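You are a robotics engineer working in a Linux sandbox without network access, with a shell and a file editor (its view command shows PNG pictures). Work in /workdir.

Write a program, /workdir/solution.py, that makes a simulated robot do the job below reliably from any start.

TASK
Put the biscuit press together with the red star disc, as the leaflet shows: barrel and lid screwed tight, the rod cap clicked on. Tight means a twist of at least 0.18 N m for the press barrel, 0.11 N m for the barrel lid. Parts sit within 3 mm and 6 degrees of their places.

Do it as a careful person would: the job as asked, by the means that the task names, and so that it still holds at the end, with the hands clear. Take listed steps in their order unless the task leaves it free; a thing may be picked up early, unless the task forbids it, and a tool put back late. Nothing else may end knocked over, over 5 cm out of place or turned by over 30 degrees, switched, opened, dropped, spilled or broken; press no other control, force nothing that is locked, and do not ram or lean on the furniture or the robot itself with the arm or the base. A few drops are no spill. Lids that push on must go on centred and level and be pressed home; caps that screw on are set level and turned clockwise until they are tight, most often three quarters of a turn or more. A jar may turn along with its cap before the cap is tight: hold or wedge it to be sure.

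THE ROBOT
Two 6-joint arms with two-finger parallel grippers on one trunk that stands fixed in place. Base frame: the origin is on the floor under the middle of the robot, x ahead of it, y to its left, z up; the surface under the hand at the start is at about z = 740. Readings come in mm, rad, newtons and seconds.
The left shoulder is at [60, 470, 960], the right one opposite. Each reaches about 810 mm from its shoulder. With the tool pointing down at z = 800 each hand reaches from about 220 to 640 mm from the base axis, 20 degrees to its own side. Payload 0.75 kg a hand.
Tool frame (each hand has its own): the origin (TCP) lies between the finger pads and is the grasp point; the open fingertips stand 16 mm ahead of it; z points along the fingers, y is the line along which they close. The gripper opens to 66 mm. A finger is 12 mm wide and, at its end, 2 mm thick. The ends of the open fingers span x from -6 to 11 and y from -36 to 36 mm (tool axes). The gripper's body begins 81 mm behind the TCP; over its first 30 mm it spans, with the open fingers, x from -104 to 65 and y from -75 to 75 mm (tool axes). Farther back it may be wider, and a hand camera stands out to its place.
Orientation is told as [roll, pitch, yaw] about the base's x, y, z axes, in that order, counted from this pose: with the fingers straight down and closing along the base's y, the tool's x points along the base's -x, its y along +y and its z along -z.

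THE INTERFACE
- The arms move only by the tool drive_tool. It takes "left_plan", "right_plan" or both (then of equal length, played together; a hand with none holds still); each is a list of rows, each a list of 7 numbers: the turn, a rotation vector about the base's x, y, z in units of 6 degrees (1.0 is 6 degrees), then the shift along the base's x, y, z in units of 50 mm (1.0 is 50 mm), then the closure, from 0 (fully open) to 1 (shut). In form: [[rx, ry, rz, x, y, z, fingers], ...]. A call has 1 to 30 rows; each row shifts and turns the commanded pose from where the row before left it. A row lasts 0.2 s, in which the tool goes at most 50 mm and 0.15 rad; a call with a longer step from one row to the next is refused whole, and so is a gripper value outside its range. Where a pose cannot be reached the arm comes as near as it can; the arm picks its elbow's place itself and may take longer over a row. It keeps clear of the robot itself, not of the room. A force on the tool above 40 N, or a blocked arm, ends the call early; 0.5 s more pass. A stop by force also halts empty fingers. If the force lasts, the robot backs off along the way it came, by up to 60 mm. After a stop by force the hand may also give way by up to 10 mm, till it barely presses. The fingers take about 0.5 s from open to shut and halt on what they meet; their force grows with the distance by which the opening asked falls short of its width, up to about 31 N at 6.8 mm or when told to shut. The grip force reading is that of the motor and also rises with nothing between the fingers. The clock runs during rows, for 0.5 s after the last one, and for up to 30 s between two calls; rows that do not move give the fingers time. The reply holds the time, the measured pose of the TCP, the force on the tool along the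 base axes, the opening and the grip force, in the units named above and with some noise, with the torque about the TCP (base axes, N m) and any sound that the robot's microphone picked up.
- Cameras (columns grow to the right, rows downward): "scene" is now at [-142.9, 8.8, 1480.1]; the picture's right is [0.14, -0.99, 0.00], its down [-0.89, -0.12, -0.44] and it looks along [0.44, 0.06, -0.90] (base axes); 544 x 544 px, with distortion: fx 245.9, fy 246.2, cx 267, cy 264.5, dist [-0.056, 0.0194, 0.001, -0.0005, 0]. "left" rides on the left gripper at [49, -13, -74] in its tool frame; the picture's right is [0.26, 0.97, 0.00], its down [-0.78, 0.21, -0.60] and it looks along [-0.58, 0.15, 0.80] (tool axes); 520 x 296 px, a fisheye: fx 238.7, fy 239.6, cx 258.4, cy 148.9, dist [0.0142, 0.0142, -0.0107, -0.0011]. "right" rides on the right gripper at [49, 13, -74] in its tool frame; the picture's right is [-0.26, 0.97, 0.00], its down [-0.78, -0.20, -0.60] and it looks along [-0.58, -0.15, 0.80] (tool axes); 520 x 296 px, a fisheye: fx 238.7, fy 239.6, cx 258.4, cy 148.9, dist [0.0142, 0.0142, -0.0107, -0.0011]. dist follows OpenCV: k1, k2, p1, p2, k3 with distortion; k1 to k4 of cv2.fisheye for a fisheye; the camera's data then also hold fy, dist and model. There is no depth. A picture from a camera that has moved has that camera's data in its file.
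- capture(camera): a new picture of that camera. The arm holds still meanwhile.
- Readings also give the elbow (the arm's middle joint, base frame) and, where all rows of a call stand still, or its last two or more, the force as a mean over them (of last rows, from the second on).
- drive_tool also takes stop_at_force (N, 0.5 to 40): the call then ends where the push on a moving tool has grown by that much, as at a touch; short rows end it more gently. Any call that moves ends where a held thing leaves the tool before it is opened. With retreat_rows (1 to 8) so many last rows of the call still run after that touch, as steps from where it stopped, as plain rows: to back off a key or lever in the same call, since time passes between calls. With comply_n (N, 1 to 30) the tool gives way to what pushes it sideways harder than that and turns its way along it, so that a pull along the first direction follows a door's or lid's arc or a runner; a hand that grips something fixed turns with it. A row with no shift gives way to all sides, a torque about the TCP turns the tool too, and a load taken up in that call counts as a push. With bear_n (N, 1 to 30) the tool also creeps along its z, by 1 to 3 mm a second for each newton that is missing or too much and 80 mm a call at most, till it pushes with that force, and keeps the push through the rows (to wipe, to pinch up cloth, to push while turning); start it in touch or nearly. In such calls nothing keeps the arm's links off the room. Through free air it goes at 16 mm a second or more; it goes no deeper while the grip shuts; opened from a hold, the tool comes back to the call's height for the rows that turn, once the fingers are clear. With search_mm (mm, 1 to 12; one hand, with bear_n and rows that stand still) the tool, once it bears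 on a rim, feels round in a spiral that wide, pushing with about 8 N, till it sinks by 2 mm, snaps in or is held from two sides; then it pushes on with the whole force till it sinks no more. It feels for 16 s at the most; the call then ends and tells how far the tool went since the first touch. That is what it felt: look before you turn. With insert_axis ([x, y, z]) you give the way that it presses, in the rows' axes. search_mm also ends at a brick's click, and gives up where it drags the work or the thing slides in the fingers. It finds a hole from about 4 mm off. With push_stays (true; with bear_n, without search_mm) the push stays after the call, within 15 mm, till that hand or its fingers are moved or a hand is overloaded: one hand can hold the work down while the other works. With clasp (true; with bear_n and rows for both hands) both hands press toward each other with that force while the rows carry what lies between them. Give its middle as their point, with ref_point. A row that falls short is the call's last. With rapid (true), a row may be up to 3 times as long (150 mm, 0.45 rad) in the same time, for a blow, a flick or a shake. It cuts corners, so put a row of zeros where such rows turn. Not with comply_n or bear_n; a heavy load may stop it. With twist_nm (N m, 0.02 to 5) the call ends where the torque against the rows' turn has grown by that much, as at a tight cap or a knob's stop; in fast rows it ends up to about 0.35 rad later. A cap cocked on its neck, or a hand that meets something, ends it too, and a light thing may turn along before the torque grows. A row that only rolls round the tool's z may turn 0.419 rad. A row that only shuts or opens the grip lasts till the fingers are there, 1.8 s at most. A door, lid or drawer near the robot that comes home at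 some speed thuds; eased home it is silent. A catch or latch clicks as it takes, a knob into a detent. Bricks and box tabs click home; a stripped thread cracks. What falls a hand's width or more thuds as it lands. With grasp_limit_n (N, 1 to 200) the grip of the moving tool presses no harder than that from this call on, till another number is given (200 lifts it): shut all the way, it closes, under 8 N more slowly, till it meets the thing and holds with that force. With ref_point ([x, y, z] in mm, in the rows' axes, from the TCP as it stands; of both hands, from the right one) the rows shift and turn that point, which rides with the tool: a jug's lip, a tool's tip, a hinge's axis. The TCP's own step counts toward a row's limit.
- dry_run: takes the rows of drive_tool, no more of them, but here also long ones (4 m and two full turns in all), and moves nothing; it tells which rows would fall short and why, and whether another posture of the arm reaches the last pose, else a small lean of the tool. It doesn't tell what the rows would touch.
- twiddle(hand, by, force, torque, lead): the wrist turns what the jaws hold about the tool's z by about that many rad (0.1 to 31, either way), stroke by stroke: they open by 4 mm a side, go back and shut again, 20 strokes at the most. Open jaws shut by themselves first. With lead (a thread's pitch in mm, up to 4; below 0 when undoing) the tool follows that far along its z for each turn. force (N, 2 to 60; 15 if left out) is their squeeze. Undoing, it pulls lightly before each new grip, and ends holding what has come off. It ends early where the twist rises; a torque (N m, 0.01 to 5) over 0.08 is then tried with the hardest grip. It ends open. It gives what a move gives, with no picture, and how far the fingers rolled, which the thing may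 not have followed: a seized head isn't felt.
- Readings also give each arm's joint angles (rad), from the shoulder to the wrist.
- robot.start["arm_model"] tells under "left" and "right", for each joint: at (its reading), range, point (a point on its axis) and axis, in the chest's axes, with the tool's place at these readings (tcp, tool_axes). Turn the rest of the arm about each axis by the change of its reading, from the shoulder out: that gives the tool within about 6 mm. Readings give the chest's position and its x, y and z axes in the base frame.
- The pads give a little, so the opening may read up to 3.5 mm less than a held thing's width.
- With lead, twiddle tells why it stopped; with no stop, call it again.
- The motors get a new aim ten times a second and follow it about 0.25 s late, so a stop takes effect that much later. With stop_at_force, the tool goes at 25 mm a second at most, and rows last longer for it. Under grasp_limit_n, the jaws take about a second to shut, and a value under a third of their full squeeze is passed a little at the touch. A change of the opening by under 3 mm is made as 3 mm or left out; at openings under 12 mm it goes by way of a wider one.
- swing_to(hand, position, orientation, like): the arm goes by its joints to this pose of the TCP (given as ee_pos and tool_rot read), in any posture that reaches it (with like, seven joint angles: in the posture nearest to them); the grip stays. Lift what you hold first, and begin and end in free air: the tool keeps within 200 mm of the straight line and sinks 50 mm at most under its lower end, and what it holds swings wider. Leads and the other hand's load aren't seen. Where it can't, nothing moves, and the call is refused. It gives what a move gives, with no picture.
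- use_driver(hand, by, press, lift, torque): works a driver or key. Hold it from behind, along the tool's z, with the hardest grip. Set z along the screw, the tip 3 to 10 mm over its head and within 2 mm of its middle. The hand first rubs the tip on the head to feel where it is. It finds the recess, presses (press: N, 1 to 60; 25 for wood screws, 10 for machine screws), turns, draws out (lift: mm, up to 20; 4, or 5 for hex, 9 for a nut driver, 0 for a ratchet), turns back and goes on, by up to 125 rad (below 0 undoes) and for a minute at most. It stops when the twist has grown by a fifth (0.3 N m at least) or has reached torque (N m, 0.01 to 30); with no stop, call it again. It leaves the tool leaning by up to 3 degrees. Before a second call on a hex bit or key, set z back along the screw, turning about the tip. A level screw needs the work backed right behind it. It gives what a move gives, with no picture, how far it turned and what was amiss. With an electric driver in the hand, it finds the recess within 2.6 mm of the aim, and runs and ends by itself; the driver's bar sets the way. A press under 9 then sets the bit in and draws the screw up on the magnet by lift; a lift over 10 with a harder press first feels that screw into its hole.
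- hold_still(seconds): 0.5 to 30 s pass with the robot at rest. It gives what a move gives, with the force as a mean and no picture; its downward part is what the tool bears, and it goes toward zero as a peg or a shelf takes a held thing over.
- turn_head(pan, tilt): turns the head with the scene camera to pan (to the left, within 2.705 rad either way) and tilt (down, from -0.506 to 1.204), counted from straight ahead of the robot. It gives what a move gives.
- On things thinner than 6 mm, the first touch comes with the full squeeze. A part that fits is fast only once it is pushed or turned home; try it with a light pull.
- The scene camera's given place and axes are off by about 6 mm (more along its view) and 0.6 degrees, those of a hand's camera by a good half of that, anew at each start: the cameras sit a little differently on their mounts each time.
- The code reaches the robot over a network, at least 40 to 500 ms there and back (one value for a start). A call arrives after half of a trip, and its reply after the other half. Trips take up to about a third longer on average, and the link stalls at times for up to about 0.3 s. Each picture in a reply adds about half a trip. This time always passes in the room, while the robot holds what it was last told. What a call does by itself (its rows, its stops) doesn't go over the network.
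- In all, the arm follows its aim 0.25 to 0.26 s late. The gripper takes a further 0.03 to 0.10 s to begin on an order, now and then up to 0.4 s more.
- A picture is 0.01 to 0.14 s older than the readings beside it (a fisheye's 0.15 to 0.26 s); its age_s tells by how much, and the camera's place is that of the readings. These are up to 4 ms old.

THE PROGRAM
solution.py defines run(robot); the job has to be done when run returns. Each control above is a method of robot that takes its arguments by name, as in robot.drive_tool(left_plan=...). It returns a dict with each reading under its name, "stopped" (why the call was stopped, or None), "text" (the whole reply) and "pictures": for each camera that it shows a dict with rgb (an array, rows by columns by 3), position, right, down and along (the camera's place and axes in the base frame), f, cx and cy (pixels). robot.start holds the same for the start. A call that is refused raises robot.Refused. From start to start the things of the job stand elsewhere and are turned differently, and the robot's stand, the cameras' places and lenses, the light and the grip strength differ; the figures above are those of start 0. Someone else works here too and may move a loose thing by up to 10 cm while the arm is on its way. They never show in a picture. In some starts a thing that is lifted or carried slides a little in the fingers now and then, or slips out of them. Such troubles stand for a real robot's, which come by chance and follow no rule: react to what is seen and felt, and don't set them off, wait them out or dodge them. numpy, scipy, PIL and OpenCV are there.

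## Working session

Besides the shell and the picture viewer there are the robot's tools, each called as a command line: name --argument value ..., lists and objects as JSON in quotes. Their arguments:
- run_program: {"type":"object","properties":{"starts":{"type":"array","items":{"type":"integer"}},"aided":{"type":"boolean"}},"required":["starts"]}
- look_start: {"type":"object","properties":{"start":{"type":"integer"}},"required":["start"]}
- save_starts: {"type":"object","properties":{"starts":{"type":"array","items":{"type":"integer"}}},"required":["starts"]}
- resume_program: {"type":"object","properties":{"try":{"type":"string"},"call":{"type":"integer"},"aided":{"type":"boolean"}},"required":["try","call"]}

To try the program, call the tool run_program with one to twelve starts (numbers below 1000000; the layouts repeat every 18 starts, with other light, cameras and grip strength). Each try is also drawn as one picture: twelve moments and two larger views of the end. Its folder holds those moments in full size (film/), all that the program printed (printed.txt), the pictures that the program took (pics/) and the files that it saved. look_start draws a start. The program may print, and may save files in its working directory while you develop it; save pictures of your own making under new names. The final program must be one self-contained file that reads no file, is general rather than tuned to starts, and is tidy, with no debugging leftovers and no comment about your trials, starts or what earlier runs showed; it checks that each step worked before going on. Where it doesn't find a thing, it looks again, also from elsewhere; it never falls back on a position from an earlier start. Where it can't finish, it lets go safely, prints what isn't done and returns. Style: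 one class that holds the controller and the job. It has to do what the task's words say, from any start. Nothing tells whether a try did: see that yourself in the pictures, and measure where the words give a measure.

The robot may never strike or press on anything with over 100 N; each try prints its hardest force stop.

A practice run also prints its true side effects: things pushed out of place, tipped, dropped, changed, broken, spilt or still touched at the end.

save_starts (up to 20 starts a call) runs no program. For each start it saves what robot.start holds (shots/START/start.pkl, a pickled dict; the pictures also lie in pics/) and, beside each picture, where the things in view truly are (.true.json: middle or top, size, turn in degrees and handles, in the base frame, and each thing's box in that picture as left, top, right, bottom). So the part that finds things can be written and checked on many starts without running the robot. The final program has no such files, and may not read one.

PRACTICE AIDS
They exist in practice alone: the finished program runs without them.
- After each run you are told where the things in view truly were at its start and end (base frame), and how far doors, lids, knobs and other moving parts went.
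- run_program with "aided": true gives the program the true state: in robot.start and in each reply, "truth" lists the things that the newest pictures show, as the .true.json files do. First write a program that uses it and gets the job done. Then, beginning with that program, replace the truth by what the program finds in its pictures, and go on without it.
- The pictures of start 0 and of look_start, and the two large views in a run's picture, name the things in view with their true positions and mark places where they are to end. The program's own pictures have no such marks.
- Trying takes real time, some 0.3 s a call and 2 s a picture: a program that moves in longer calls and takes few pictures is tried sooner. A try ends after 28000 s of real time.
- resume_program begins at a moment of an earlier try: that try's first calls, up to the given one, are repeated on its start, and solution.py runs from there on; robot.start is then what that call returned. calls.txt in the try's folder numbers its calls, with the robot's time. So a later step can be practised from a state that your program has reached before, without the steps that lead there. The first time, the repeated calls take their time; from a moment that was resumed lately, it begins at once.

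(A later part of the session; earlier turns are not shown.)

```bash
cd /workdir && ls -la . src && wc -l src/*.py && cat mk.sh && cat src/a_head.py
```

```text
.:
total 1176
drwxr-xr-x 10 agent agent   4096 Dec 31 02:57 .
drwxr-xr-x 22 root  root    4096 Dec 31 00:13 ..
drwxr-xr-x  2 agent agent   4096 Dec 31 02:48 __pycache__
-rw-r--r--  1 agent agent   2011 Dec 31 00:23 base.py
-rw-r--r--  1 agent agent    632 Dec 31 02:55 calls.py
-rw-r--r--  1 agent agent  33014 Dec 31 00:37 cam11.pkl
-rw-r--r--  1 agent agent    825 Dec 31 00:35 crops.py
-rw-r--r--  1 agent agent   1288 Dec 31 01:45 d0.txt
-rw-r--r--  1 agent agent   1292 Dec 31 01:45 d1.txt
-rw-r--r--  1 agent agent    921 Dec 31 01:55 dbg.py
-rw-r--r--  1 agent agent   1591 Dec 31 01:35 det.py
-rw-r--r--  1 agent agent    272 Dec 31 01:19 det.sh
-rw-r--r--  1 agent agent   1015 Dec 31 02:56 dv.py
-rw-r--r--  1 agent agent   1357 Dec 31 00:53 e1.py
-rw-r--r--  1 agent agent    808 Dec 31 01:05 e2.py
-rw-r--r--  1 agent agent   1365 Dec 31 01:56 e3.py
-rw-r--r--  1 agent agent   2737 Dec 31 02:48 e4.py
-rw-r--r--  1 agent agent   1915 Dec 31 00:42 fing.py
-rw-r--r--  1 agent agent   3786 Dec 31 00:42 fing2.py
-rw-r--r--  1 agent agent   8937 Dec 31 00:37 fit0.py
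-rw-r--r--  1 agent agent 147698 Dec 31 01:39 ims0.pkl
-rw-r--r--  1 agent agent 442859 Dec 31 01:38 ims1.pkl
-rw-r--r--  1 agent agent   1391 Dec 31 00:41 kin2.py
-rw-r--r--  1 agent agent  57765 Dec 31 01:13 lab.pkl
-rw-r--r--  1 agent agent   2503 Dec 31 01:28 lab.py
-rw-r--r--  1 agent agent   1575 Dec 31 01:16 lab2.py
-rwxr-xr-x  1 agent agent    165 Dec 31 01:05 mk.sh
-rw-r--r--  1 agent agent    677 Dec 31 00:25 mont.py
-rw-r--r--  1 agent agent 223569 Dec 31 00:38 obs11.pkl
-rw-r--r--  1 agent agent    913 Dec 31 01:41 off.py
drwxr-xr-x  3 agent agent   4096 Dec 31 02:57 old
drwxr-xr-x  2 agent agent   4096 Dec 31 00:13 pics
-rw-r--r--  1 agent agent    880 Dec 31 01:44 plans.py
-rw-r--r--  1 agent agent   1294 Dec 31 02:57 replay.py
drwxr-xr-x 38 agent agent   4096 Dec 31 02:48 runs
-rw-r--r--  1 agent agent    791 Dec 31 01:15 sc.py
drwxr-xr-x 20 agent agent   4096 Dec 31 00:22 shots
-rw-r--r--  1 agent agent    980 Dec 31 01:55 show.py
-rw-r--r--  1 agent agent  79419 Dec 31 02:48 solution.py
drwxr-xr-x  2 agent agent   4096 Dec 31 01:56 src
drwxr-xr-x  3 agent agent   4096 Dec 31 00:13 start0
-rw-r--r--  1 agent agent   1675 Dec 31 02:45 stiff.py
-rw-r--r--  1 agent agent   1285 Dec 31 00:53 t1.py
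-rw-r--r--  1 agent agent   1103 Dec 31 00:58 t2.py
-rw-r--r--  1 agent agent    733 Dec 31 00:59 t3.py
-rw-r--r--  1 agent agent    689 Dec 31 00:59 t4.py
-rw-r--r--  1 agent agent    956 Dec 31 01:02 t5.py
-rw-r--r--  1 agent agent    799 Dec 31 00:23 tab.py
-rw-r--r--  1 agent agent   1335 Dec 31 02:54 trims.py
-rw-r--r--  1 agent agent   2219 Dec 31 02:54 trims2.py
drwxr-xr-x  2 agent agent   4096 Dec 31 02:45 v
-rw-r--r--  1 agent agent   1816 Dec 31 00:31 vis0.py
-rw-r--r--  1 agent agent    976 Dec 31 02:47 zoom.py

src:
total 100
drwxr-xr-x  2 agent agent  4096 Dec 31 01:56 .
drwxr-xr-x 10 agent agent  4096 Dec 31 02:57 ..
-rw-r--r--  1 agent agent  6081 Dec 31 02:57 a_head.py
-rw-r--r--  1 agent agent 15626 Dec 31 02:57 b_shapes.py
-rw-r--r--  1 agent agent 15949 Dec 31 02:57 c_est.py
-rw-r--r--  1 agent agent 11859 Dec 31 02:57 c_find.py
-rw-r--r--  1 agent agent  7759 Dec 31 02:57 d_motion.py
-rw-r--r--  1 agent agent  7393 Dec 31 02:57 e_plan.py
-rw-r--r--  1 agent agent 14510 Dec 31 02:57 f_job.py
-rw-r--r--  1 agent agent  5313 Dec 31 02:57 x_dev.py
  151 src/a_head.py
  308 src/b_shapes.py
  299 src/c_est.py
  200 src/c_find.py
  150 src/d_motion.py
  129 src/e_plan.py
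  272 src/f_job.py
  110 src/x_dev.py
 1619 total
#!/bin/bash
# mk.sh experiment.py  -> solution.py with the dev tail
cd /workdir; cat src/[a-l]_*.py src/x_dev.py $1 > solution.py; python3 -m py_compile solution.py
"""Assembles the biscuit press with two soft-jointed arms and their hand cameras."""
from types import SimpleNamespace as Record

import cv2
import numpy as np
from scipy.spatial import ConvexHull
from scipy.spatial.transform import Rotation

HANDS = ("left", "right")
OTHER = {"left": "right", "right": "left"}
UP = np.array([0.0, 0.0, 1.0])
DEG = np.pi / 180
TABLE_Z = 740.0
BOARD_Z = 748.0
OPEN = 66.0
HOVER = 2.5  # how high a part is lined up over a mouth
STROKE = 2.6  # how far the wrist rolls either way
PLATE_X, PLATE_Z = 175.0, 846.0  # the front edge of the plate that carries the arms

# Arm geometry (mm, rad). Joints: waist, shoulder, elbow, forearm roll, wrist pitch, wrist roll.
UPPER_ARM, FOREARM, HAND_LENGTH, UPPER_ARM_RISE = 305.84, 300.0, 199.74, 1.3748
JOINT_LOW = np.array([-3.054, -1.815, 0.035, -3.054, -1.832, -3.054])
JOINT_HIGH = np.array([3.054, 1.221, 3.106, 3.054, 2.199, 3.054])
ZERO_ERROR = np.array([0.9, 0.9, 1.1, 2.5, 2.5, 2.5]) * DEG
JOINT_DRIFT = np.array([0.08, 0.2, 0.2, 0.3, 0.3, 0.2]) * DEG
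SAG = np.array([0.0, -0.015, -0.008, 0.0, 0.001, 0.0])
STIFFNESS = np.array([100.0, 170.0, 230.0, 30.0, 60.0, 15.0])  # N m / rad
TOOL_DOWN = np.diag([-1.0, 1.0, -1.0])
LEAST_SCORE, LEAST_EVIDENCE, SURE_EVIDENCE = 0.28, 0.3, 0.5
END_TO_TOOL = np.array([[0.0, 0.0, 1.0], [0.0, 1.0, 0.0], [-1.0, 0.0, 0.0]])


def unit(v):
    v = np.asarray(v, float)
    return v / (np.linalg.norm(v, axis=-1, keepdims=True) + 1e-12)


def turn(vector):
    return Rotation.from_rotvec(vector).as_matrix()


def turn_vector(matrix):
    return Rotation.from_matrix(matrix).as_rotvec()


def pose(rotation=np.eye(3), position=(0.0, 0.0, 0.0)):
    """Homogeneous transforms; both arguments may be stacks."""
    shape = np.broadcast_shapes(np.shape(rotation)[:-2], np.shape(position)[:-1])
    result = np.zeros(shape + (4, 4))
    result[..., :3, :3], result[..., :3, 3], result[..., 3, 3] = rotation, position, 1.0
    return result


def shift(x=0.0, y=0.0, z=0.0):
    return pose(position=(x, y, z))


def nudge(delta):
    """The transform of a small shift and turn, given as six numbers."""
    return pose(turn(delta[3:]), delta[:3])


def difference(a, b):
    """The six numbers that nudge pose a onto pose b."""
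    gap = inverse(a) @ b
    return np.r_[gap[:3, 3], turn_vector(gap[:3, :3])]


def with_noise(information, covariance):
    """The information that is left of a measurement once noise is added to it."""
    return np.linalg.solve(np.eye(len(covariance)) + information @ covariance, information)


def inverse(transform):
    back = np.swapaxes(transform[..., :3, :3], -1, -2)
    return pose(back, -(back @ transform[..., :3, 3:])[..., 0])


def carry(transform, points):
    return points @ np.swapaxes(transform[..., :3, :3], -1, -2) + transform[..., None, :3, 3]


def adjoint(transform):
    rotation = transform[:3, :3]
    lever = np.cross(transform[:3, 3], rotation.T).T
    return np.block([[rotation, lever], [np.zeros((3, 3)), rotation]])


def align(a, b):
    """The shortest rotation that takes direction a to direction b."""
    normal = np.cross(a, b)
    if np.linalg.norm(normal) < 1e-9:
        normal = np.cross(a, [0.6, 0.8, 0.0]) * 1e-9
    return turn(unit(normal * 1e9) * np.arctan2(np.linalg.norm(normal), np.dot(a, b)))


def angle(a, b):
    return np.arccos(np.clip((unit(a) * unit(b)).sum(-1), -1, 1))


def links(shoulder, q):
    """Elbow, wrist, tool pose and forearm axes for a stack of joint vectors."""
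    q = np.asarray(q)
    upper = Rotation.from_euler("ZY", np.stack([q[..., 0], q[..., 1] - UPPER_ARM_RISE], -1))
    fore = Rotation.from_euler("ZY", np.stack([q[..., 0], q[..., 1] + q[..., 2] - np.pi / 2], -1))
    end = (fore * Rotation.from_euler("XYX", q[..., 3:])).as_matrix()
    fore = fore.as_matrix()
    elbow = shoulder + UPPER_ARM * upper.as_matrix()[..., 0]
    wrist = elbow + FOREARM * fore[..., 0]
    return elbow, wrist, pose(end @ END_TO_TOOL, wrist + HAND_LENGTH * end[..., 0]), fore


def forward(shoulder, q):
    return links(shoulder, q)[2]


def joint_twists(shoulder, q):
    """6 x 6: the tool's twist about the base origin for a turn of each joint."""
    elbow, wrist, tool, fore = links(shoulder, q)
    pitch = turn(fore[:, 0] * q[3]) @ fore[:, 1]
    axes = np.array([UP, fore[:, 1], fore[:, 1], fore[:, 0], pitch, tool[:3, 2]])
    points = np.array([shoulder, shoulder, elbow, wrist, wrist, wrist])
    return np.vstack([np.cross(points, axes).T, axes.T])


def solve_arm(shoulder, tool):
    """Both wrist postures (..., 2, 6) for a stack of tool poses; the elbow is up."""
    arm = tool[..., :3, 3] - HAND_LENGTH * tool[..., :3, 2] - shoulder
    span = np.clip(np.linalg.norm(arm, axis=-1), 20, UPPER_ARM + FOREARM - 0.01)
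    rise = np.arctan2(arm[..., 2], np.hypot(arm[..., 0], arm[..., 1]))
    upper = rise + np.arccos((span**2 + UPPER_ARM**2 - FOREARM**2) / (2 * span * UPPER_ARM))
    lower = rise - np.arccos((span**2 + FOREARM**2 - UPPER_ARM**2) / (2 * span * FOREARM))
    waist = np.arctan2(arm[..., 1], arm[..., 0])
    fore = Rotation.from_euler("ZY", np.stack([waist, -lower], -1).reshape(-1, 2)).as_matrix()
    fore = fore.reshape(waist.shape + (3, 3))
    m = np.swapaxes(fore, -1, -2) @ tool[..., :3, :3] @ END_TO_TOOL.T
    big = [waist, UPPER_ARM_RISE - upper, np.pi / 2 - UPPER_ARM_RISE + upper - lower]
    postures = [big + [np.arctan2(s * m[..., 1, 0], -s * m[..., 2, 0]),
                       s * np.arccos(np.clip(m[..., 0, 0], -1, 1)),
                       np.arctan2(s * m[..., 0, 1], s * m[..., 0, 2])] for s in (1, -1)]
    return np.stack([np.stack(p, -1) for p in postures], -2)


def dead_band(shoulder, q):
    """How far each joint's aim must lead it before friction lets it move."""
    elbow, wrist, tool, _ = links(shoulder, q)
    masses = 0.6 * elbow + 0.75 * wrist + 0.7 * (tool[..., :3, 3] - 110 * tool[..., :3, 2])
    load = 9.81e-3 * np.linalg.norm((masses - 2.05 * shoulder)[..., :2], axis=-1)
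    band = np.zeros(np.shape(q)) + [1.7, 4.5, 6.5, 2.8, 4.0, 1.7]
    band[..., 1] += 2.1 * load
    return band * 1e-3
```

```bash
cd /workdir && cat src/b_shapes.py
```

```text
# The hand in its own frame. A finger's y counts from half the opening.
FINGER = np.array([(-1.3, 0, 16.5), (8.4, 0, 16.5), (-1.3, 2, 16.5), (8.4, 2, 16.5),
                   (-28, 7, -58), (27, 7, -58), (-28, 29, -58), (27, 33, -56),
                   (-25, 7, -74), (25, 7, -74), (-25, 28, -74), (25, 28, -74)], float)
FINGER_EDGES = np.array([[(8.14, 1.93, 17.5), (16.81, 19.76, -25)],
                         [(-1.17, 0.15, 15), (-21.67, 5.79, -42)]])
HAND_BOXES = np.array([[(-25, -76, -105), (25, 76, -72)], [(25, -24, -90), (66, 24, -68)],
                       [(-118, -24, -152), (-25, 24, -95)], [(-42, -42, -245), (42, 42, -105)]], float)
CAMERA_MOUNTS = {
    hand: pose(Rotation.from_matrix(np.array([[-0.2558 * s, 0.9667, 0.0], [-0.7758, -0.2052 * s, -0.5967],
                                              [-0.5768, -0.1527 * s, 0.8025]]).T).as_matrix(),
               (48.56, 12.85 * s, -74.0))
    for hand, s in zip(HANDS, (-1, 1))}

# All parts are turned shapes: (radius, height, whether the corner shows as an edge), anticlockwise.
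PROFILES = {name: np.array(corners, float) for name, corners in {
    "ring": [(19, 0, 0), (42, 0, 1), (42, 2.5, 1), (27.5, 16.5, 1), (27.5, 40, 1), (24.5, 40, 1),
             (24.5, 18.2, 1), (19, 15.7, 1)],
    "disc": [(0, 0, 0), (22.2, 0, 0), (23, 0.8, 1), (23, 7.2, 0), (22.4, 8, 1), (0, 8, 0)],
    "barrel": [(20.7, 0, 1), (23.2, 0, 1), (23.2, 54.6, 1), (25.5, 54.6, 1), (25.5, 81.8, 1),
               (23.2, 81.8, 1), (23.2, 100, 1), (20.7, 100, 1)],
    "piston": [(0, 0, 0), (20, 0, 1), (20, 13, 1), (11, 13, 1), (11, 38, 1), (7.7, 38, 1), (5, 35.4, 1),
               (5, 10, 0), (0, 10, 0)],
    "rod": [(0, 0, 0), (5, 0, 1), (5, 125.5, 1), (3.3, 125.5, 1), (3.3, 159, 1), (0, 159, 0)],
    "socket": [(5.5, 0, 0), (11, 0, 1), (11, 30, 1), (5.5, 30, 0)],
    "racked rod": [(0, 0, 0), (11, 0, 1), (11, 30, 1), (5, 30, 0), (5, 125.5, 1), (3.3, 125.5, 1), (3.3, 159, 1),
                   (0, 159, 0)],
    "lid": [(24.5, 0, 1), (27.5, 0, 1), (27.5, 20, 1), (5.4, 20, 1), (5.4, 16, 0), (24.5, 16, 0)],
    "grip": [(3.6, 0, 1), (19, 0, 1), (23, 4, 1), (23, 20, 1), (19, 24, 1), (3.6, 24, 1)],
    "cap": [(3.6, 0, 0), (10, 0, 1), (10, 15, 1), (9, 16, 1), (0, 16, 0), (0, 10, 0), (3.6, 10, 0)],
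}.items()}
PROFILES["blue disc"] = PROFILES["yellow disc"] = PROFILES["disc"]
RADIUS = {name: profile[:, 0].max() for name, profile in PROFILES.items()}
HEIGHT = {name: profile[:, 1].max() for name, profile in PROFILES.items()}


def box_corners(box):
    return np.array([(x, y, z) for x in box[:, 0] for y in box[:, 1] for z in box[:, 2]])


def hand_pieces(width):
    """The corners of the convex pieces of a hand, the two fingers first."""
    finger = FINGER + (0, width / 2, 0)
    return [finger, finger * (1, -1, 1)] + [box_corners(box) for box in HAND_BOXES]


def outline(profile, eye, spacing):
    """Points, tangents and outward normals along a part's rims and contours as seen from eye."""
    corners = profile[:, :2]
    sides = np.roll(corners, -1, axis=0) - corners
    facing = unit(sides[:, ::-1] * (1, -1))
    rows = []
    for i, (r, z, shows) in enumerate(profile):
        if shows:
            around = np.linspace(0, 2 * np.pi, max(12, int(2 * np.pi * r / spacing)), endpoint=False)
            normal = unit(facing[i] + facing[i - 1])
            rows += [(a, r, z, 0, 0, 1, *normal) for a in around]
        if sides[i, 1] > 1 and r > 0:
            cosine = (r - facing[i, 1] / facing[i, 0] * (eye[2] - z)) / (np.hypot(*eye[:2]) + 1e-6)
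            if abs(cosine) < 1:
                count = max(1, int(sides[i, 1] / spacing))
                along = corners[i] + sides[i] * ((np.arange(count) + 0.5) / count)[:, None]
                for a in np.arctan2(eye[1], eye[0]) + np.arccos(cosine) * np.array([-1, 1]):
                    rows += [(a, *point, *unit(sides[i]), 0, *facing[i]) for point in along]
    a, r, z, dr, dz, da, nr, nz = np.array(rows).T[..., None]
    out, side = np.hstack([np.cos(a), np.sin(a), 0 * a]), np.hstack([-np.sin(a), np.cos(a), 0 * a])
    return r * out + z * UP, dr * out + dz * UP + da * side, nr * out + nz * UP


def behind_part(profile, points, eye):
    """Which points (in the part's frame) the part hides from eye."""
    ray = (eye - points)[:, None]
    corners = profile[:, :2]
    sides = np.roll(corners, -1, axis=0) - corners
    climb = np.where(np.abs(ray[..., 2]) < 1e-3, 1e-3, ray[..., 2])
    first, rate = (corners[:, 1] - points[:, 2:]) / climb, sides[:, 1] / climb
    start = points[:, None, :2] + first[..., None] * ray[..., :2]
    step = rate[..., None] * ray[..., :2]
    a = (step**2).sum(-1) - sides[:, 0]**2 + 1e-12
    b = (start * step).sum(-1) - corners[:, 0] * sides[:, 0]
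    square = b * b - a * ((start**2).sum(-1) - corners[:, 0]**2)
    along = (np.sqrt(np.abs(square)) * np.array([-1, 1])[:, None, None] - b) / a
    distance = first + along * rate
    return ((square > 0) & (along > 0) & (along < 1) & (distance > 0) & (distance < 1)).any((0, 2))


def behind_piece(corners, points, eye, margin):
    """Which points a convex piece, grown by margin, hides from eye."""
    planes = ConvexHull(corners).equations
    height = points @ planes[:, :3].T + planes[:, 3] - margin
    rate = (eye - points) @ planes[:, :3].T + 1e-12
    enter = np.where(rate < 0, -height / rate, 0).max(1, initial=0)
    return enter < np.where(rate > 0, -height / rate, 1).min(1, initial=1)


def project(picture, points):
    """Pixels of points given in the camera's frame."""
    x, y, z = np.moveaxis(points, -1, 0)
    k = picture.dist
    if picture.model == "fisheye":
        r = np.hypot(x, y) + 1e-9
        off = np.arctan2(r, z)
        scale = off * np.polyval([*k[::-1], 1], off * off) / r
        u, v = x * scale, y * scale
    else:
        x, y = x / z, y / z
        r2 = x * x + y * y
        scale = np.polyval([k[4], k[1], k[0], 1], r2)
        u = x * scale + 2 * k[2] * x * y + k[3] * (r2 + 2 * x * x)
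        v = y * scale + k[2] * (r2 + 2 * y * y) + 2 * k[3] * x * y
    return np.stack([u * picture.f + picture.cx, v * picture.fy + picture.cy], -1)


def sample(image, pixels, border=cv2.BORDER_REPLICATE):
    pixels = pixels.astype(np.float32)
    return cv2.remap(image, pixels[..., 0], pixels[..., 1], cv2.INTER_CUBIC, borderMode=border)


def in_picture(picture, pixels):
    size = np.array(picture.rgb.shape[1::-1])
    inside = ((pixels > 3) & (pixels < size - 4)).all(-1)
    return inside & (np.linalg.norm(pixels - (picture.cx, picture.cy), axis=-1) < 255)


def find_edges(image):
    """A smoothed copy of an image, its thinned edges, and coarse and fine edge maps for 12 directions."""
    smooth = cv2.GaussianBlur(image.astype(np.float32), (0, 0), 0.7)
    toned = 20 * np.sqrt(smooth + 8)
    dx, dy = cv2.Sobel(toned, -1, 1, 0) / 8, cv2.Sobel(toned, -1, 0, 1) / 8
    xx, xy, yy = (dx * dx).sum(2), (dx * dy).sum(2), (dy * dy).sum(2)
    way = 0.5 * np.arctan2(2 * xy, xx - yy)
    power = 0.5 * (xx + yy + np.hypot(xx - yy, 2 * xy))
    rows, columns = np.indices(power.shape, dtype=np.float32)
    edges = power / (power + 49)
    for side in (-1, 1):
        edges *= power >= cv2.remap(power, columns + side * np.cos(way), rows + side * np.sin(way), 1)
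    layers = [edges * np.exp(-(np.sin(way - k * np.pi / 12) / 0.28)**2 / 2) for k in range(12)]
    maps = [np.array([np.minimum(cv2.GaussianBlur(layer, (0, 0), width) * 2.5 * width, 1) for layer in layers])
            for width in (2.2, 1.0)]
    return {"smooth": smooth, "edges": edges, "maps": maps}


def develop(shot):
    """A picture with its given pose and its edges."""
    axes = Rotation.from_matrix(np.array([shot["right"], shot["down"], shot["along"]]).T)
    return Record(**shot, **find_edges(shot["rgb"]), given=pose(axes.as_matrix(), shot["position"]), red=None)


def red_only(picture):
    """The picture as seen through a filter that leaves only the edges of red things."""
    if picture.red is None:
        redness = np.maximum(picture.rgb @ np.array([[0.7], [-1.4], [0.7]]) + 60, 50)
        picture.red = Record(**{**vars(picture), **find_edges(np.repeat(redness, 3, axis=2))})
    return picture.red


def edge_candidates(picture, pixels, normals, reach):
    """Offsets and weights of the colour steps found along each normal."""
    steps = np.arange(-reach - 1, reach + 1.01, 0.25)
    line = pixels[:, None] + normals[:, None] * steps[:, None]
    across = normals[:, None, ::-1] * (1, -1)
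    colours = sum(sample(picture.smooth, line + side * across) for side in (-1, 0, 1)) / 3
    slope = np.linalg.norm(colours[:, 4:] - colours[:, :-4], axis=2)
    before, here, after = slope[:, :-2], slope[:, 1:-1], slope[:, 2:]
    peak = (here > before) & (here >= after)
    offsets = steps[3:-3] + 0.125 * peak * (before - after) / np.minimum(before + after - 2 * here, -1e-6)
    return offsets, peak * here**2 / (here**2 + 12**2)


def skin(profile, spacing=7.0):
    """Points all over a part's surface."""
    corners = profile[:, :2]
    rings = np.vstack([np.linspace(a, b, int(np.linalg.norm(b - a) / spacing) + 1, endpoint=False)
                       for a, b in zip(corners, np.roll(corners, -1, axis=0))])
    return np.array([(r * np.cos(a), r * np.sin(a), z) for r, z in rings
                     for a in np.linspace(0, 2 * np.pi, int(2 * np.pi * r / spacing) + 1, endpoint=False)])


def circle(radius, height):
    around = np.arange(12) * np.pi / 6
    return np.stack([radius * np.cos(around), radius * np.sin(around), 0 * around + height], -1)


def drum(radius, low, high):
    return np.vstack([circle(radius, low), circle(radius, high)])


def grasp_pose(hold, spin, lean):
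    """Tool poses in a part's frame for a way of holding it."""
    spin, lean = np.broadcast_arrays(spin, lean)
    rotation = turn(spin[..., None] * UP) @ TOOL_DOWN @ turn(lean[..., None] * (0, 1, 0))
    return pose(rotation, hold.height * UP) @ shift(*-hold.point)


def stray(name, size, play=1.0):
    """The covariance of an unnoticed move of a part; one without play can only slide sideways."""
    middle = adjoint(shift(z=HEIGHT[name] / 2))
    spread = size * np.array([1.5, 1.5, 1.5 * play, 2 * DEG * play, 2 * DEG * play, 1e-3])
    return middle @ np.diag(spread**2) @ middle.T


def ramp(values, zero, one):
    return np.clip((values - zero) / (one - zero), 0, 1)


def table_colour(picture):
    """The colour of the table, which is the greenest large thing in the work area."""
    pixels = project(picture, carry(inverse(picture.given), GROUND[30:250:3, 35:-35:3].reshape(-1, 3)))
    colours = sample(picture.smooth, pixels[in_picture(picture, pixels)][None])[0]
    colours = colours[colours[:, 1] > 0.4 * np.percentile(colours[:, 1], 80)]
    order = np.argsort(colours[:, 1] / (colours[:, 0] + 1))
    return np.median(colours[order[int(0.7 * len(order)):int(0.9 * len(order))]], 0)


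def colour_classes(picture, table):
    """How much each pixel looks like each colour, judged against the table's."""
    r, g, b = np.moveaxis(np.log((picture.smooth + 4) / (table + 4)), -1, 0)
    warm, cold = r - g, b - g
    grey = ramp(warm, 0.02, 0.07) * ramp(warm, 0.45, 0.28) * ramp(cold, -0.01, 0.05)
    yellow = ramp(cold + 0.8 * np.abs(warm), -0.06, -0.14) * ramp(g, -0.3, 0.0)
    dark = ramp(g, -0.8, -1.3)
    return {"table": ramp(np.hypot(warm, cold), 0.11, 0.06) * (1 - dark),
            "wood": ramp(warm, 0.03, 0.09) * ramp(cold, 0.0, -0.05) * (1 - dark),
            "metal": np.maximum(grey, dark), "white": grey * ramp(g, -0.3, 0.0), "hole": ramp(g, 0.25, -0.4),
            "black": np.maximum(grey * ramp(g, 0.0, -0.15), dark), "yellow": yellow,
            "red": ramp(warm, 0.45, 0.7) * ramp(cold, -0.35, -0.15),
            "teal": ramp(warm, -0.15, -0.3) * ramp(cold, 0.45, 0.3),
            "blue": ramp(cold, 0.3, 0.5) * ramp(warm, 0.0, -0.1),
            "brown": ramp(warm, 0.25, 0.38) * ramp(cold, -0.12, -0.25) * ramp(g, 0.15, -0.1)}


def cover(picture, pieces):
    """The mask of the pixels that convex pieces cover; their corners are given in the camera's frame."""
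    mask = np.zeros(picture.rgb.shape[:2], np.uint8)
    for corners in pieces:
        points = np.linspace(corners[:, None], corners[None], 5).reshape(-1, 3)
        pixels = project(picture, points[points[:, 2] > 1]).round().astype(np.int32)
        if len(pixels):
            cv2.fillConvexPoly(mask, cv2.convexHull(pixels), 1)
    return mask


def part_pieces(name, seen):
    corners = PROFILES[name][:, :2]
    return [carry(seen, np.vstack([circle(*a), circle(*b)])) for a, b in zip(corners, corners[1:]) if b[1] > a[1]]


def grown(mask, pixels):
    return cv2.dilate(mask, np.ones((2 * pixels + 1,) * 2, np.uint8))


def blur(plan, radius):
    return cv2.GaussianBlur(plan.astype(np.float32), (0, 0), radius / CELL)


def resting_axes(tilts):
    """Directions that a part's axis may have, for tilts from the vertical in degrees."""
    return [np.array([np.sin(tilt) * np.cos(a), np.sin(tilt) * np.sin(a), np.cos(tilt)])
            for tilt in np.array(tilts) * DEG
            for a in np.linspace(0, 2 * np.pi, 1 + int(13 * np.sin(tilt)), endpoint=False)]


CELL = 2.0
GROUND = np.stack(np.broadcast_arrays(np.arange(200, 780, CELL)[:, None], np.arange(-520, 520, CELL), TABLE_Z), -1)
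LEAFLET = np.array([(x + 0.364 * z, y, z) for x in (0, 90) for y in (-210, 210) for z in (0, 265)])

# How each part is spotted: the colour, radius and extent of a patch on it, and the tilts to try.
MARKS = {name: Record(colour=colour, radius=radius, low=low, high=high, tilts=tilts)
         for name, (colour, radius, low, high, tilts) in {
             "disc": ("red", 22, 0, 8, (0,)),
             "blue disc": ("blue", 22, 0, 8, (0,)),
             "yellow disc": ("yellow", 22, 0, 8, (0,)),
             "barrel": ("teal", 19, 60, 77, (90, 0, 180)),
             "lid": ("teal", 26, 0, 20, (0, 18, 180)),
             "ring": ("metal", 30, 0, 36, (0,)),
             "piston": ("white", 16, 2, 22, (0, 22, 105, 180)),
             "racked rod": ("brown", 10, 0, 28, (0,)),
             "grip": ("wood", 21, 2, 24, (0, 26)),
             "cap": ("black", 9, 1, 15, (0, 28, 90)),
         }.items()}
SKINS = {name: skin(profile) for name, profile in PROFILES.items()}
SPINS = np.arange(0, 360, 15) * DEG
LEANS = (0, -12, 12, -24, 24, -36, 36)

# The ways of holding the parts: the pads meet a radius at a height on the axis, at a point of the tool.
HOLDS = {name: Record(radius=radius, height=height, point=np.array(point, float), standoff=standoff, lift=lift,
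                      leans=leans)
         for name, (radius, height, point, standoff, lift, leans) in {
             "ring": (27.5, 32, (3, 0, 6), 24, 25, LEANS + (-48, 48)),
             "disc": (23, 6, (3.5, 0, 14.5), 12, 25, (0, -8, 8)),
             "barrel": (25.5, 64, (3, 0, 7), 40, 35, (-60, 60, -50, 50, -72, 72, -85, 85)),
             "barrel top": (23.2, 88, (1.5, 0, 15), 24, 0, (0,)),
             "piston": (11, 31, (3, 0, 9), 22, 30, LEANS),
             "rod": (5, 112, (3, 0, 6), 30, 45, LEANS),
             "lid": (27.5, 14, (2, 0, 9), 20, 25, LEANS),
             "lid top": (27.5, 10, (1.5, 0, 15), 22, 0, (0,)),
             "grip": (23, 14, (3, 0, 9), 24, 25, LEANS),
             "cap": (10, 10, (3, 0, 11), 18, 25, LEANS),
         }.items()}
SEARCH = [np.zeros(2)] * 2 + [np.sqrt(k) * np.array([np.cos(2.4 * k), np.sin(2.4 * k)]) for k in range(1, 15)]
SURVEY = ((300, 230, -6), (340, 230, 14), (300, 70, 0), (370, 340, 12), (380, 80, 20), (300, 340, -10),
          (270, 140, -18), (430, 220, 28))


class Setback(Exception):
    pass
```

```bash
cd /workdir && cat src/c_est.py
```

```text
class PressAssembler:
    """The controller and the job.

    A Kalman filter holds the joints' zero errors, the cameras' mounts and the pose of every part.
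    It is fed by fitting the parts' outlines to the edges in the hand cameras' pictures.
    """

    def __init__(self, robot):
        self.robot = robot
        self.random = np.random.default_rng(1)
        self.covariance = np.zeros((0, 0))
        self.arms, self.bodies = {}, {}
        self.fixtures, self.bare_table, self.open_ground, self.table_colours = [], None, True, {}
        for hand, side in zip(HANDS, (-1, 1)):
            start = robot.start
            self.arms[hand] = Record(
                shoulder=np.add(start["arm_model"][hand]["point"][1], start["chest position"]),
                signs=np.array([side, 1, 1, side, 1, side]), q=None, aim=None, bias=SAG.copy(),
                closure=0.0, error=np.zeros(12), at=self.add_states(np.r_[ZERO_ERROR, JOINT_DRIFT]))
            self.put(hand + " camera", hand, CAMERA_MOUNTS[hand], [3.5] * 3 + [0.3 * DEG] * 3)
        self.read(robot.start)
        for arm in self.arms.values():
            arm.aim = arm.q

    # ---- Estimation

    def add_states(self, spread):
        first = len(self.covariance)
        self.covariance = np.pad(self.covariance, (0, len(spread)))
        self.covariance[first:, first:] = np.diag(np.square(spread))
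        return slice(first, first + len(spread))

    def put(self, name, parent, local, spread):
        """Forgets what was known of a body and sets it at a pose in its parent's frame."""
        at = self.bodies[name].at if name in self.bodies else self.add_states(np.zeros(6))
        self.covariance[at] = self.covariance[:, at] = 0
        self.bodies[name] = Record(parent=parent, local=local, at=at, evidence=0, play=1.0, views={})
        self.loosen(name, spread)

    def loosen(self, name, spread):
        at = self.bodies[name].at
        self.covariance[at, at] += np.diag(np.square(spread))

    def frame(self, name):
        """A frame's pose in the base frame, and its twist for a change of each state."""
        twists = np.zeros((6, len(self.covariance)))
        if name is None:
            return np.eye(4), twists
        if name in HANDS:
            arm = self.arms[name]
            q = arm.q + arm.error[:6] + arm.error[6:]
            twists[:, arm.at] = np.tile(joint_twists(arm.shoulder, q), 2)
            return forward(arm.shoulder, q), twists
        body = self.bodies[name]
        parent, twists = self.frame(body.parent)
        twists[:, body.at] += adjoint(parent @ body.local)
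        return parent @ body.local, twists

    def where(self, name):
        return self.frame(name)[0]

    def relative(self, name, reference):
        """A body's pose seen from another frame, and how each state shifts and turns it."""
        (body, body_twists), (origin, origin_twists) = self.frame(name), self.frame(reference)
        return inverse(origin) @ body, adjoint(inverse(body)) @ (body_twists - origin_twists)

    def attach(self, name, parent):
        """Lets a body ride on another frame from now on."""
        body = self.bodies[name]
        body.local, sensitivity = self.relative(name, parent)
        change = np.eye(len(self.covariance))
        change[body.at] = sensitivity
        self.covariance = change @ self.covariance @ change.T
        body.parent = parent

    def correct(self, name, reference, measured, information):
        """Fuses a measurement of a body's pose in a reference frame."""
        total = np.zeros(len(self.covariance))
        for _ in range(3):
            expected, sensitivity = self.relative(name, reference)
            spread = self.covariance @ sensitivity.T
            gain = spread @ np.linalg.solve(np.eye(6) + information @ sensitivity @ spread, information)
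            step = gain @ (difference(expected, measured) + sensitivity @ total) - total
            total += step
            for arm in self.arms.values():
                arm.error += step[arm.at]
            for body in self.bodies.values():
                body.local = body.local @ nudge(step[body.at])
        self.covariance -= gain @ spread.T
        self.covariance = (self.covariance + self.covariance.T) / 2

    def read(self, reply):
        """Takes in a reply's readings; the finer tool pose sharpens the coarse joint angles."""
        self.reply = reply
        for hand, arm in self.arms.items():
            q = np.delete(reply[hand + "_joint angles"], 2) * arm.signs
            tool = pose(Rotation.from_euler("xyz", reply[hand + "_tool_rot"]).as_matrix() @ TOOL_DOWN,
                        reply[hand + "_ee_pos"])
            q = self.refine_joints(hand, q, tool)
            if arm.q is not None:
                keep = np.ones(len(self.covariance))
                keep[arm.at][6:] = np.exp(-max(np.abs(q - arm.q).max() - 0.003, 0) / 1.2)
                arm.error *= keep[arm.at]
                self.covariance *= np.outer(keep, keep)
                self.covariance[arm.at, arm.at][6:, 6:] += np.diag(JOINT_DRIFT**2 * (1 - keep[arm.at][6:]**2))
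            arm.q, arm.width = q, reply[hand + "_width"]

    def refine_joints(self, hand, q, tool):
        shoulder = self.arms[hand].shoulder
        near = forward(shoulder, q)
        weights = np.array([1, 1, 1, 250, 250, 250])
        rates = weights[:, None] * (adjoint(inverse(near)) @ joint_twists(shoulder, q))
        gap = weights * difference(near, tool)
        return q + np.linalg.solve(rates.T @ rates + 2e3 * np.eye(6), rates.T @ gap)

    # ---- Vision

    def take_picture(self, hand, shot=None):
        picture = develop(shot or self.robot.capture(camera=hand)["pictures"][hand])
        arm = self.arms[hand]
        arm.q = self.refine_joints(hand, arm.q, picture.given @ inverse(CAMERA_MOUNTS[hand]))
        picture.hand, picture.camera = hand, hand + " camera"
        return picture

    def blockers(self, name, reference, hand=None):
        """The parts and the hands' pieces that may hide a part, in a reference frame."""
        origin = inverse(self.where(reference))
        parts = [(PROFILES[other], inverse(origin @ self.where(other)))
                 for other in self.bodies if other in PROFILES and other != name]
        pieces = []
        for side, arm in self.arms.items():
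            own = hand_pieces(arm.width)[:2 if side == hand else None]
            pieces += [(carry(origin @ self.where(side), corners), 1.2 if side == hand else 2.5)
                       for corners in own]
        return parts, pieces

    def model_edges(self, picture, name, seen, blockers):
        """The visible edge points of a body at pose `seen`: pixels, normals and pixel rates."""
        if name in HANDS:
            ends = FINGER_EDGES + (0, self.arms[name].width / 2, 0)
            ends = np.concatenate([ends, ends * (1, -1, 1)])
            points = np.linspace(ends[:, 0], ends[:, 1], 40)[1:-1].reshape(-1, 3)
            tangents = np.tile(unit(ends[:, 1] - ends[:, 0]), (38, 1))
        else:
            eye = inverse(seen)[:3, 3]
            distance = np.linalg.norm(eye - UP * HEIGHT[name] / 2)
            points, tangents, outward = outline(PROFILES[name], eye, 2 * distance / picture.f)
            clear = ~behind_part(PROFILES[name], points + 0.2 * outward, eye)
            points, tangents = points[clear], tangents[clear]
            lifted = carry(seen, points + 0.3 * outward[clear])
            hidden = np.zeros(len(points), bool)
            for profile, into in blockers[0]:
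                hidden |= behind_part(profile, carry(into, lifted), into[:3, 3])
            for corners, margin in blockers[1]:
                hidden |= behind_piece(corners, lifted, np.zeros(3), margin)
            points, tangents = points[~hidden], tangents[~hidden]
        pixels = project(picture, carry(seen, points))
        inside = in_picture(picture, pixels)
        points, tangents, pixels = points[inside], tangents[inside], pixels[inside]
        rates = np.stack([project(picture, carry(seen, points + 0.05 * axis)) - pixels
                          for axis in np.eye(3)], -1) / 0.05
        normals = unit((rates @ tangents[..., None])[..., 0])[:, ::-1] * (-1, 1)
        return pixels, normals, np.concatenate([rates, np.cross(points[:, None], rates)], -1)

    def search(self, picture, edges, covariance):
        """The few likely pose changes that lay the model's edges best on the picture's."""
        some = self.random.permutation(len(edges[0]))[:150]
        pixels, normals, rates = (values[some] for values in edges)
        variances, axes = np.linalg.eigh(covariance)
        basis = axes * np.sqrt(np.maximum(variances, 0))
        rates = rates @ basis
        across = (normals[..., None] * rates).sum(1)
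        local = np.linalg.cholesky(np.linalg.inv(across.T @ across / len(across) + 2 * np.eye(6)))
        layer = np.round(np.arctan2(normals[:, 1], normals[:, 0]) * 12 / np.pi).astype(int) % 12

        def merit(trials, level):
            maps = picture.maps[level]
            u, v = (np.clip(pixels[:, i] + trials @ rates[:, i].T + 0.5, 0, maps.shape[2 - i] - 1).astype(int)
                    for i in (0, 1))
            return maps[layer, v, u].mean(-1) - 0.004 * (trials**2).sum(-1)

        trials = 1.1 * self.random.normal(size=(4000, 6))
        trials[0] = 0
        trials = trials[np.argsort(-merit(trials, 0))[:30]]
        for level, size in ((0, 1.2), (0, 0.8), (0, 0.6), (1, 0.6), (1, 0.4), (1, 0.3)):
            near = trials[:, None] + size * self.random.normal(size=(len(trials), 30, 6)) @ local.T
            near[:, 0] = trials
            merits = merit(near, level)
            trials = near[np.arange(len(near)), merits.argmax(1)]
        chosen = []
        for trial in trials[np.argsort(-merits.max(1))]:
            if all(np.abs(across @ (trial - other)).max() > 1.5 for other in chosen):
                chosen.append(trial)
        return [basis @ trial for trial in chosen[:3]]

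    def match(self, picture, name, expected, covariance):
        """Fits a body to the picture near its expected pose; None if too little of it can show."""
        picture = red_only(picture) if name == "disc" else picture
        blockers = self.blockers(name, picture.camera, picture.hand)
        edges = self.model_edges(picture, name, expected, blockers)
        if len(edges[0]) < 15:
            return None
        prior = np.linalg.inv(covariance)
        fits = []
        for change in self.search(picture, edges, covariance):
            seen = expected @ nudge(change)
            for reach in (3, 2, 2):
                pixels, normals, rates = self.model_edges(picture, name, seen, blockers)
                if len(pixels) < 15:
                    break
                rates = (normals[..., None] * rates).sum(1)
                offsets, weights = edge_candidates(picture, pixels, normals, reach)
                pull, step = prior @ difference(seen, expected), np.zeros(6)
                for noise in np.geomspace(reach / 2.5, 0.5, 6):
                    votes = weights * np.exp(-((offsets - (rates @ step)[:, None]) / noise)**2 / 2)
                    trust = (votes.sum(1) + 0.15) * noise**2
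                    information = (rates.T * votes.sum(1) / trust) @ rates
                    step = np.linalg.solve(information + prior,
                                           rates.T @ ((votes * offsets).sum(1) / trust) + pull)
                seen = seen @ nudge(step)
            else:
                away = difference(expected, seen)
                score = votes.max(1).sum() / (len(votes) + 8)
                fits.append(Record(pose=seen, information=information, score=score, count=len(votes), pixels=pixels,
                                   merit=score - 0.004 * away @ prior @ away))
        return max(fits, key=lambda fit: fit.merit, default=None)

    def calibrate_mount(self, picture):
        """Finds the camera's place on its hand from the open fingers' edges."""
        expected, sensitivity = self.relative(picture.hand, picture.camera)
        floor = np.diag([0.25] * 3 + [0.2 * DEG] * 3)**2
        fit = self.match(picture, picture.hand, expected, sensitivity @ self.covariance @ sensitivity.T + floor)
        if fit and fit.score > 0.5:
            self.correct(picture.hand, picture.camera, fit.pose, with_noise(fit.information, floor))
        return fit

    def track(self, picture, name):
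        """Fits a part where it is thought to be, and farther off only if it fits clearly better there."""
        body = self.bodies[name]
        expected, sensitivity = self.relative(name, picture.camera)
        doubt = sensitivity @ self.covariance @ sensitivity.T
        view = self.same_view(picture, name, expected)
        best, best_merit = None, -np.inf
        for size, handicap in ((0.3, 0), (1.2, 0.05), (4, 0.1)):
            fit = self.match(picture, name, expected, doubt + stray(name, size, body.play))
            if fit and fit.merit - handicap > best_merit:
                best, best_merit = fit, fit.merit - handicap
            if best is None or best.score > (0.88 * view.score if view else 0.55):
                break
        self.last_fit = best
        return best

    def same_view(self, picture, name, seen):
        """The last view of a part by this camera, if it was from about the same place."""
        view, eye = self.bodies[name].views.get(picture.hand), inverse(seen)[:3, 3]
        return view if view and np.linalg.norm(eye - view.eye) < 0.1 * np.linalg.norm(eye) else None

    def observe(self, picture, name):
        """Updates a part from a picture. False if it should show but doesn't, None if it can't show."""
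        fit = self.track(picture, name)
        if fit and fit.score > LEAST_SCORE and self.fuse(picture, name, fit):
            return True
        return False if fit and fit.count > 60 else None

    def fuse(self, picture, name, fit):
        """Takes in a fit, unless it can't be right. One that comes as a surprise means that the part has strayed.

        A fit's errors stay the same as long as the viewpoint does, so they are states of the filter too.
        """
        body, image = self.bodies[name], f"{name} in the {picture.camera}"
        middle = adjoint(shift(z=HEIGHT[name] / 2))
        eye = inverse(fit.pose)[:3, 3]
        sight = eye - UP * HEIGHT[name] / 2
        pixel = np.linalg.norm(sight) / picture.f
        noise = np.diag([0.2 * pixel] * 3 + [0.005 + 0.5 * pixel / max(RADIUS[name], HEIGHT[name] / 2)] * 3)**2
        noise[:3, :3] += np.outer(sight, sight) * (0.003 + 0.4 * pixel / max(RADIUS[name], 10))**2
        noise = middle @ noise @ middle.T + 2 * np.linalg.inv(fit.information + np.linalg.inv(stray(name, 2)))
        if not self.same_view(picture, name, fit.pose):
            self.put(image, name, np.eye(4), np.zeros(6))
            self.covariance[self.bodies[image].at, self.bodies[image].at] = noise
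            body.views[picture.hand] = Record(eye=eye, score=fit.score)
        view = body.views[picture.hand]
        view.score += 0.5 * (fit.score - view.score)
        information = with_noise(fit.information, 0.15 * noise)
        expected, sensitivity = self.relative(image, picture.camera)
        away, before = difference(expected, fit.pose), self.covariance.copy()
        mover = "ring" if body.parent == "ring" and body.play < 0.5 else name
        for size in (0.3, 0.8, 2, 5, 12):
            surprise = away @ with_noise(information, sensitivity @ self.covariance @ sensitivity.T) @ away
            fit.surprise = getattr(fit, 'surprise', surprise)
            if surprise < 25:
                self.correct(image, picture.camera, fit.pose, information)
                return True
            at = self.bodies[mover].at
            self.covariance[at, at] += stray(mover, size, self.bodies[mover].play)
        self.covariance = before
        return False
```

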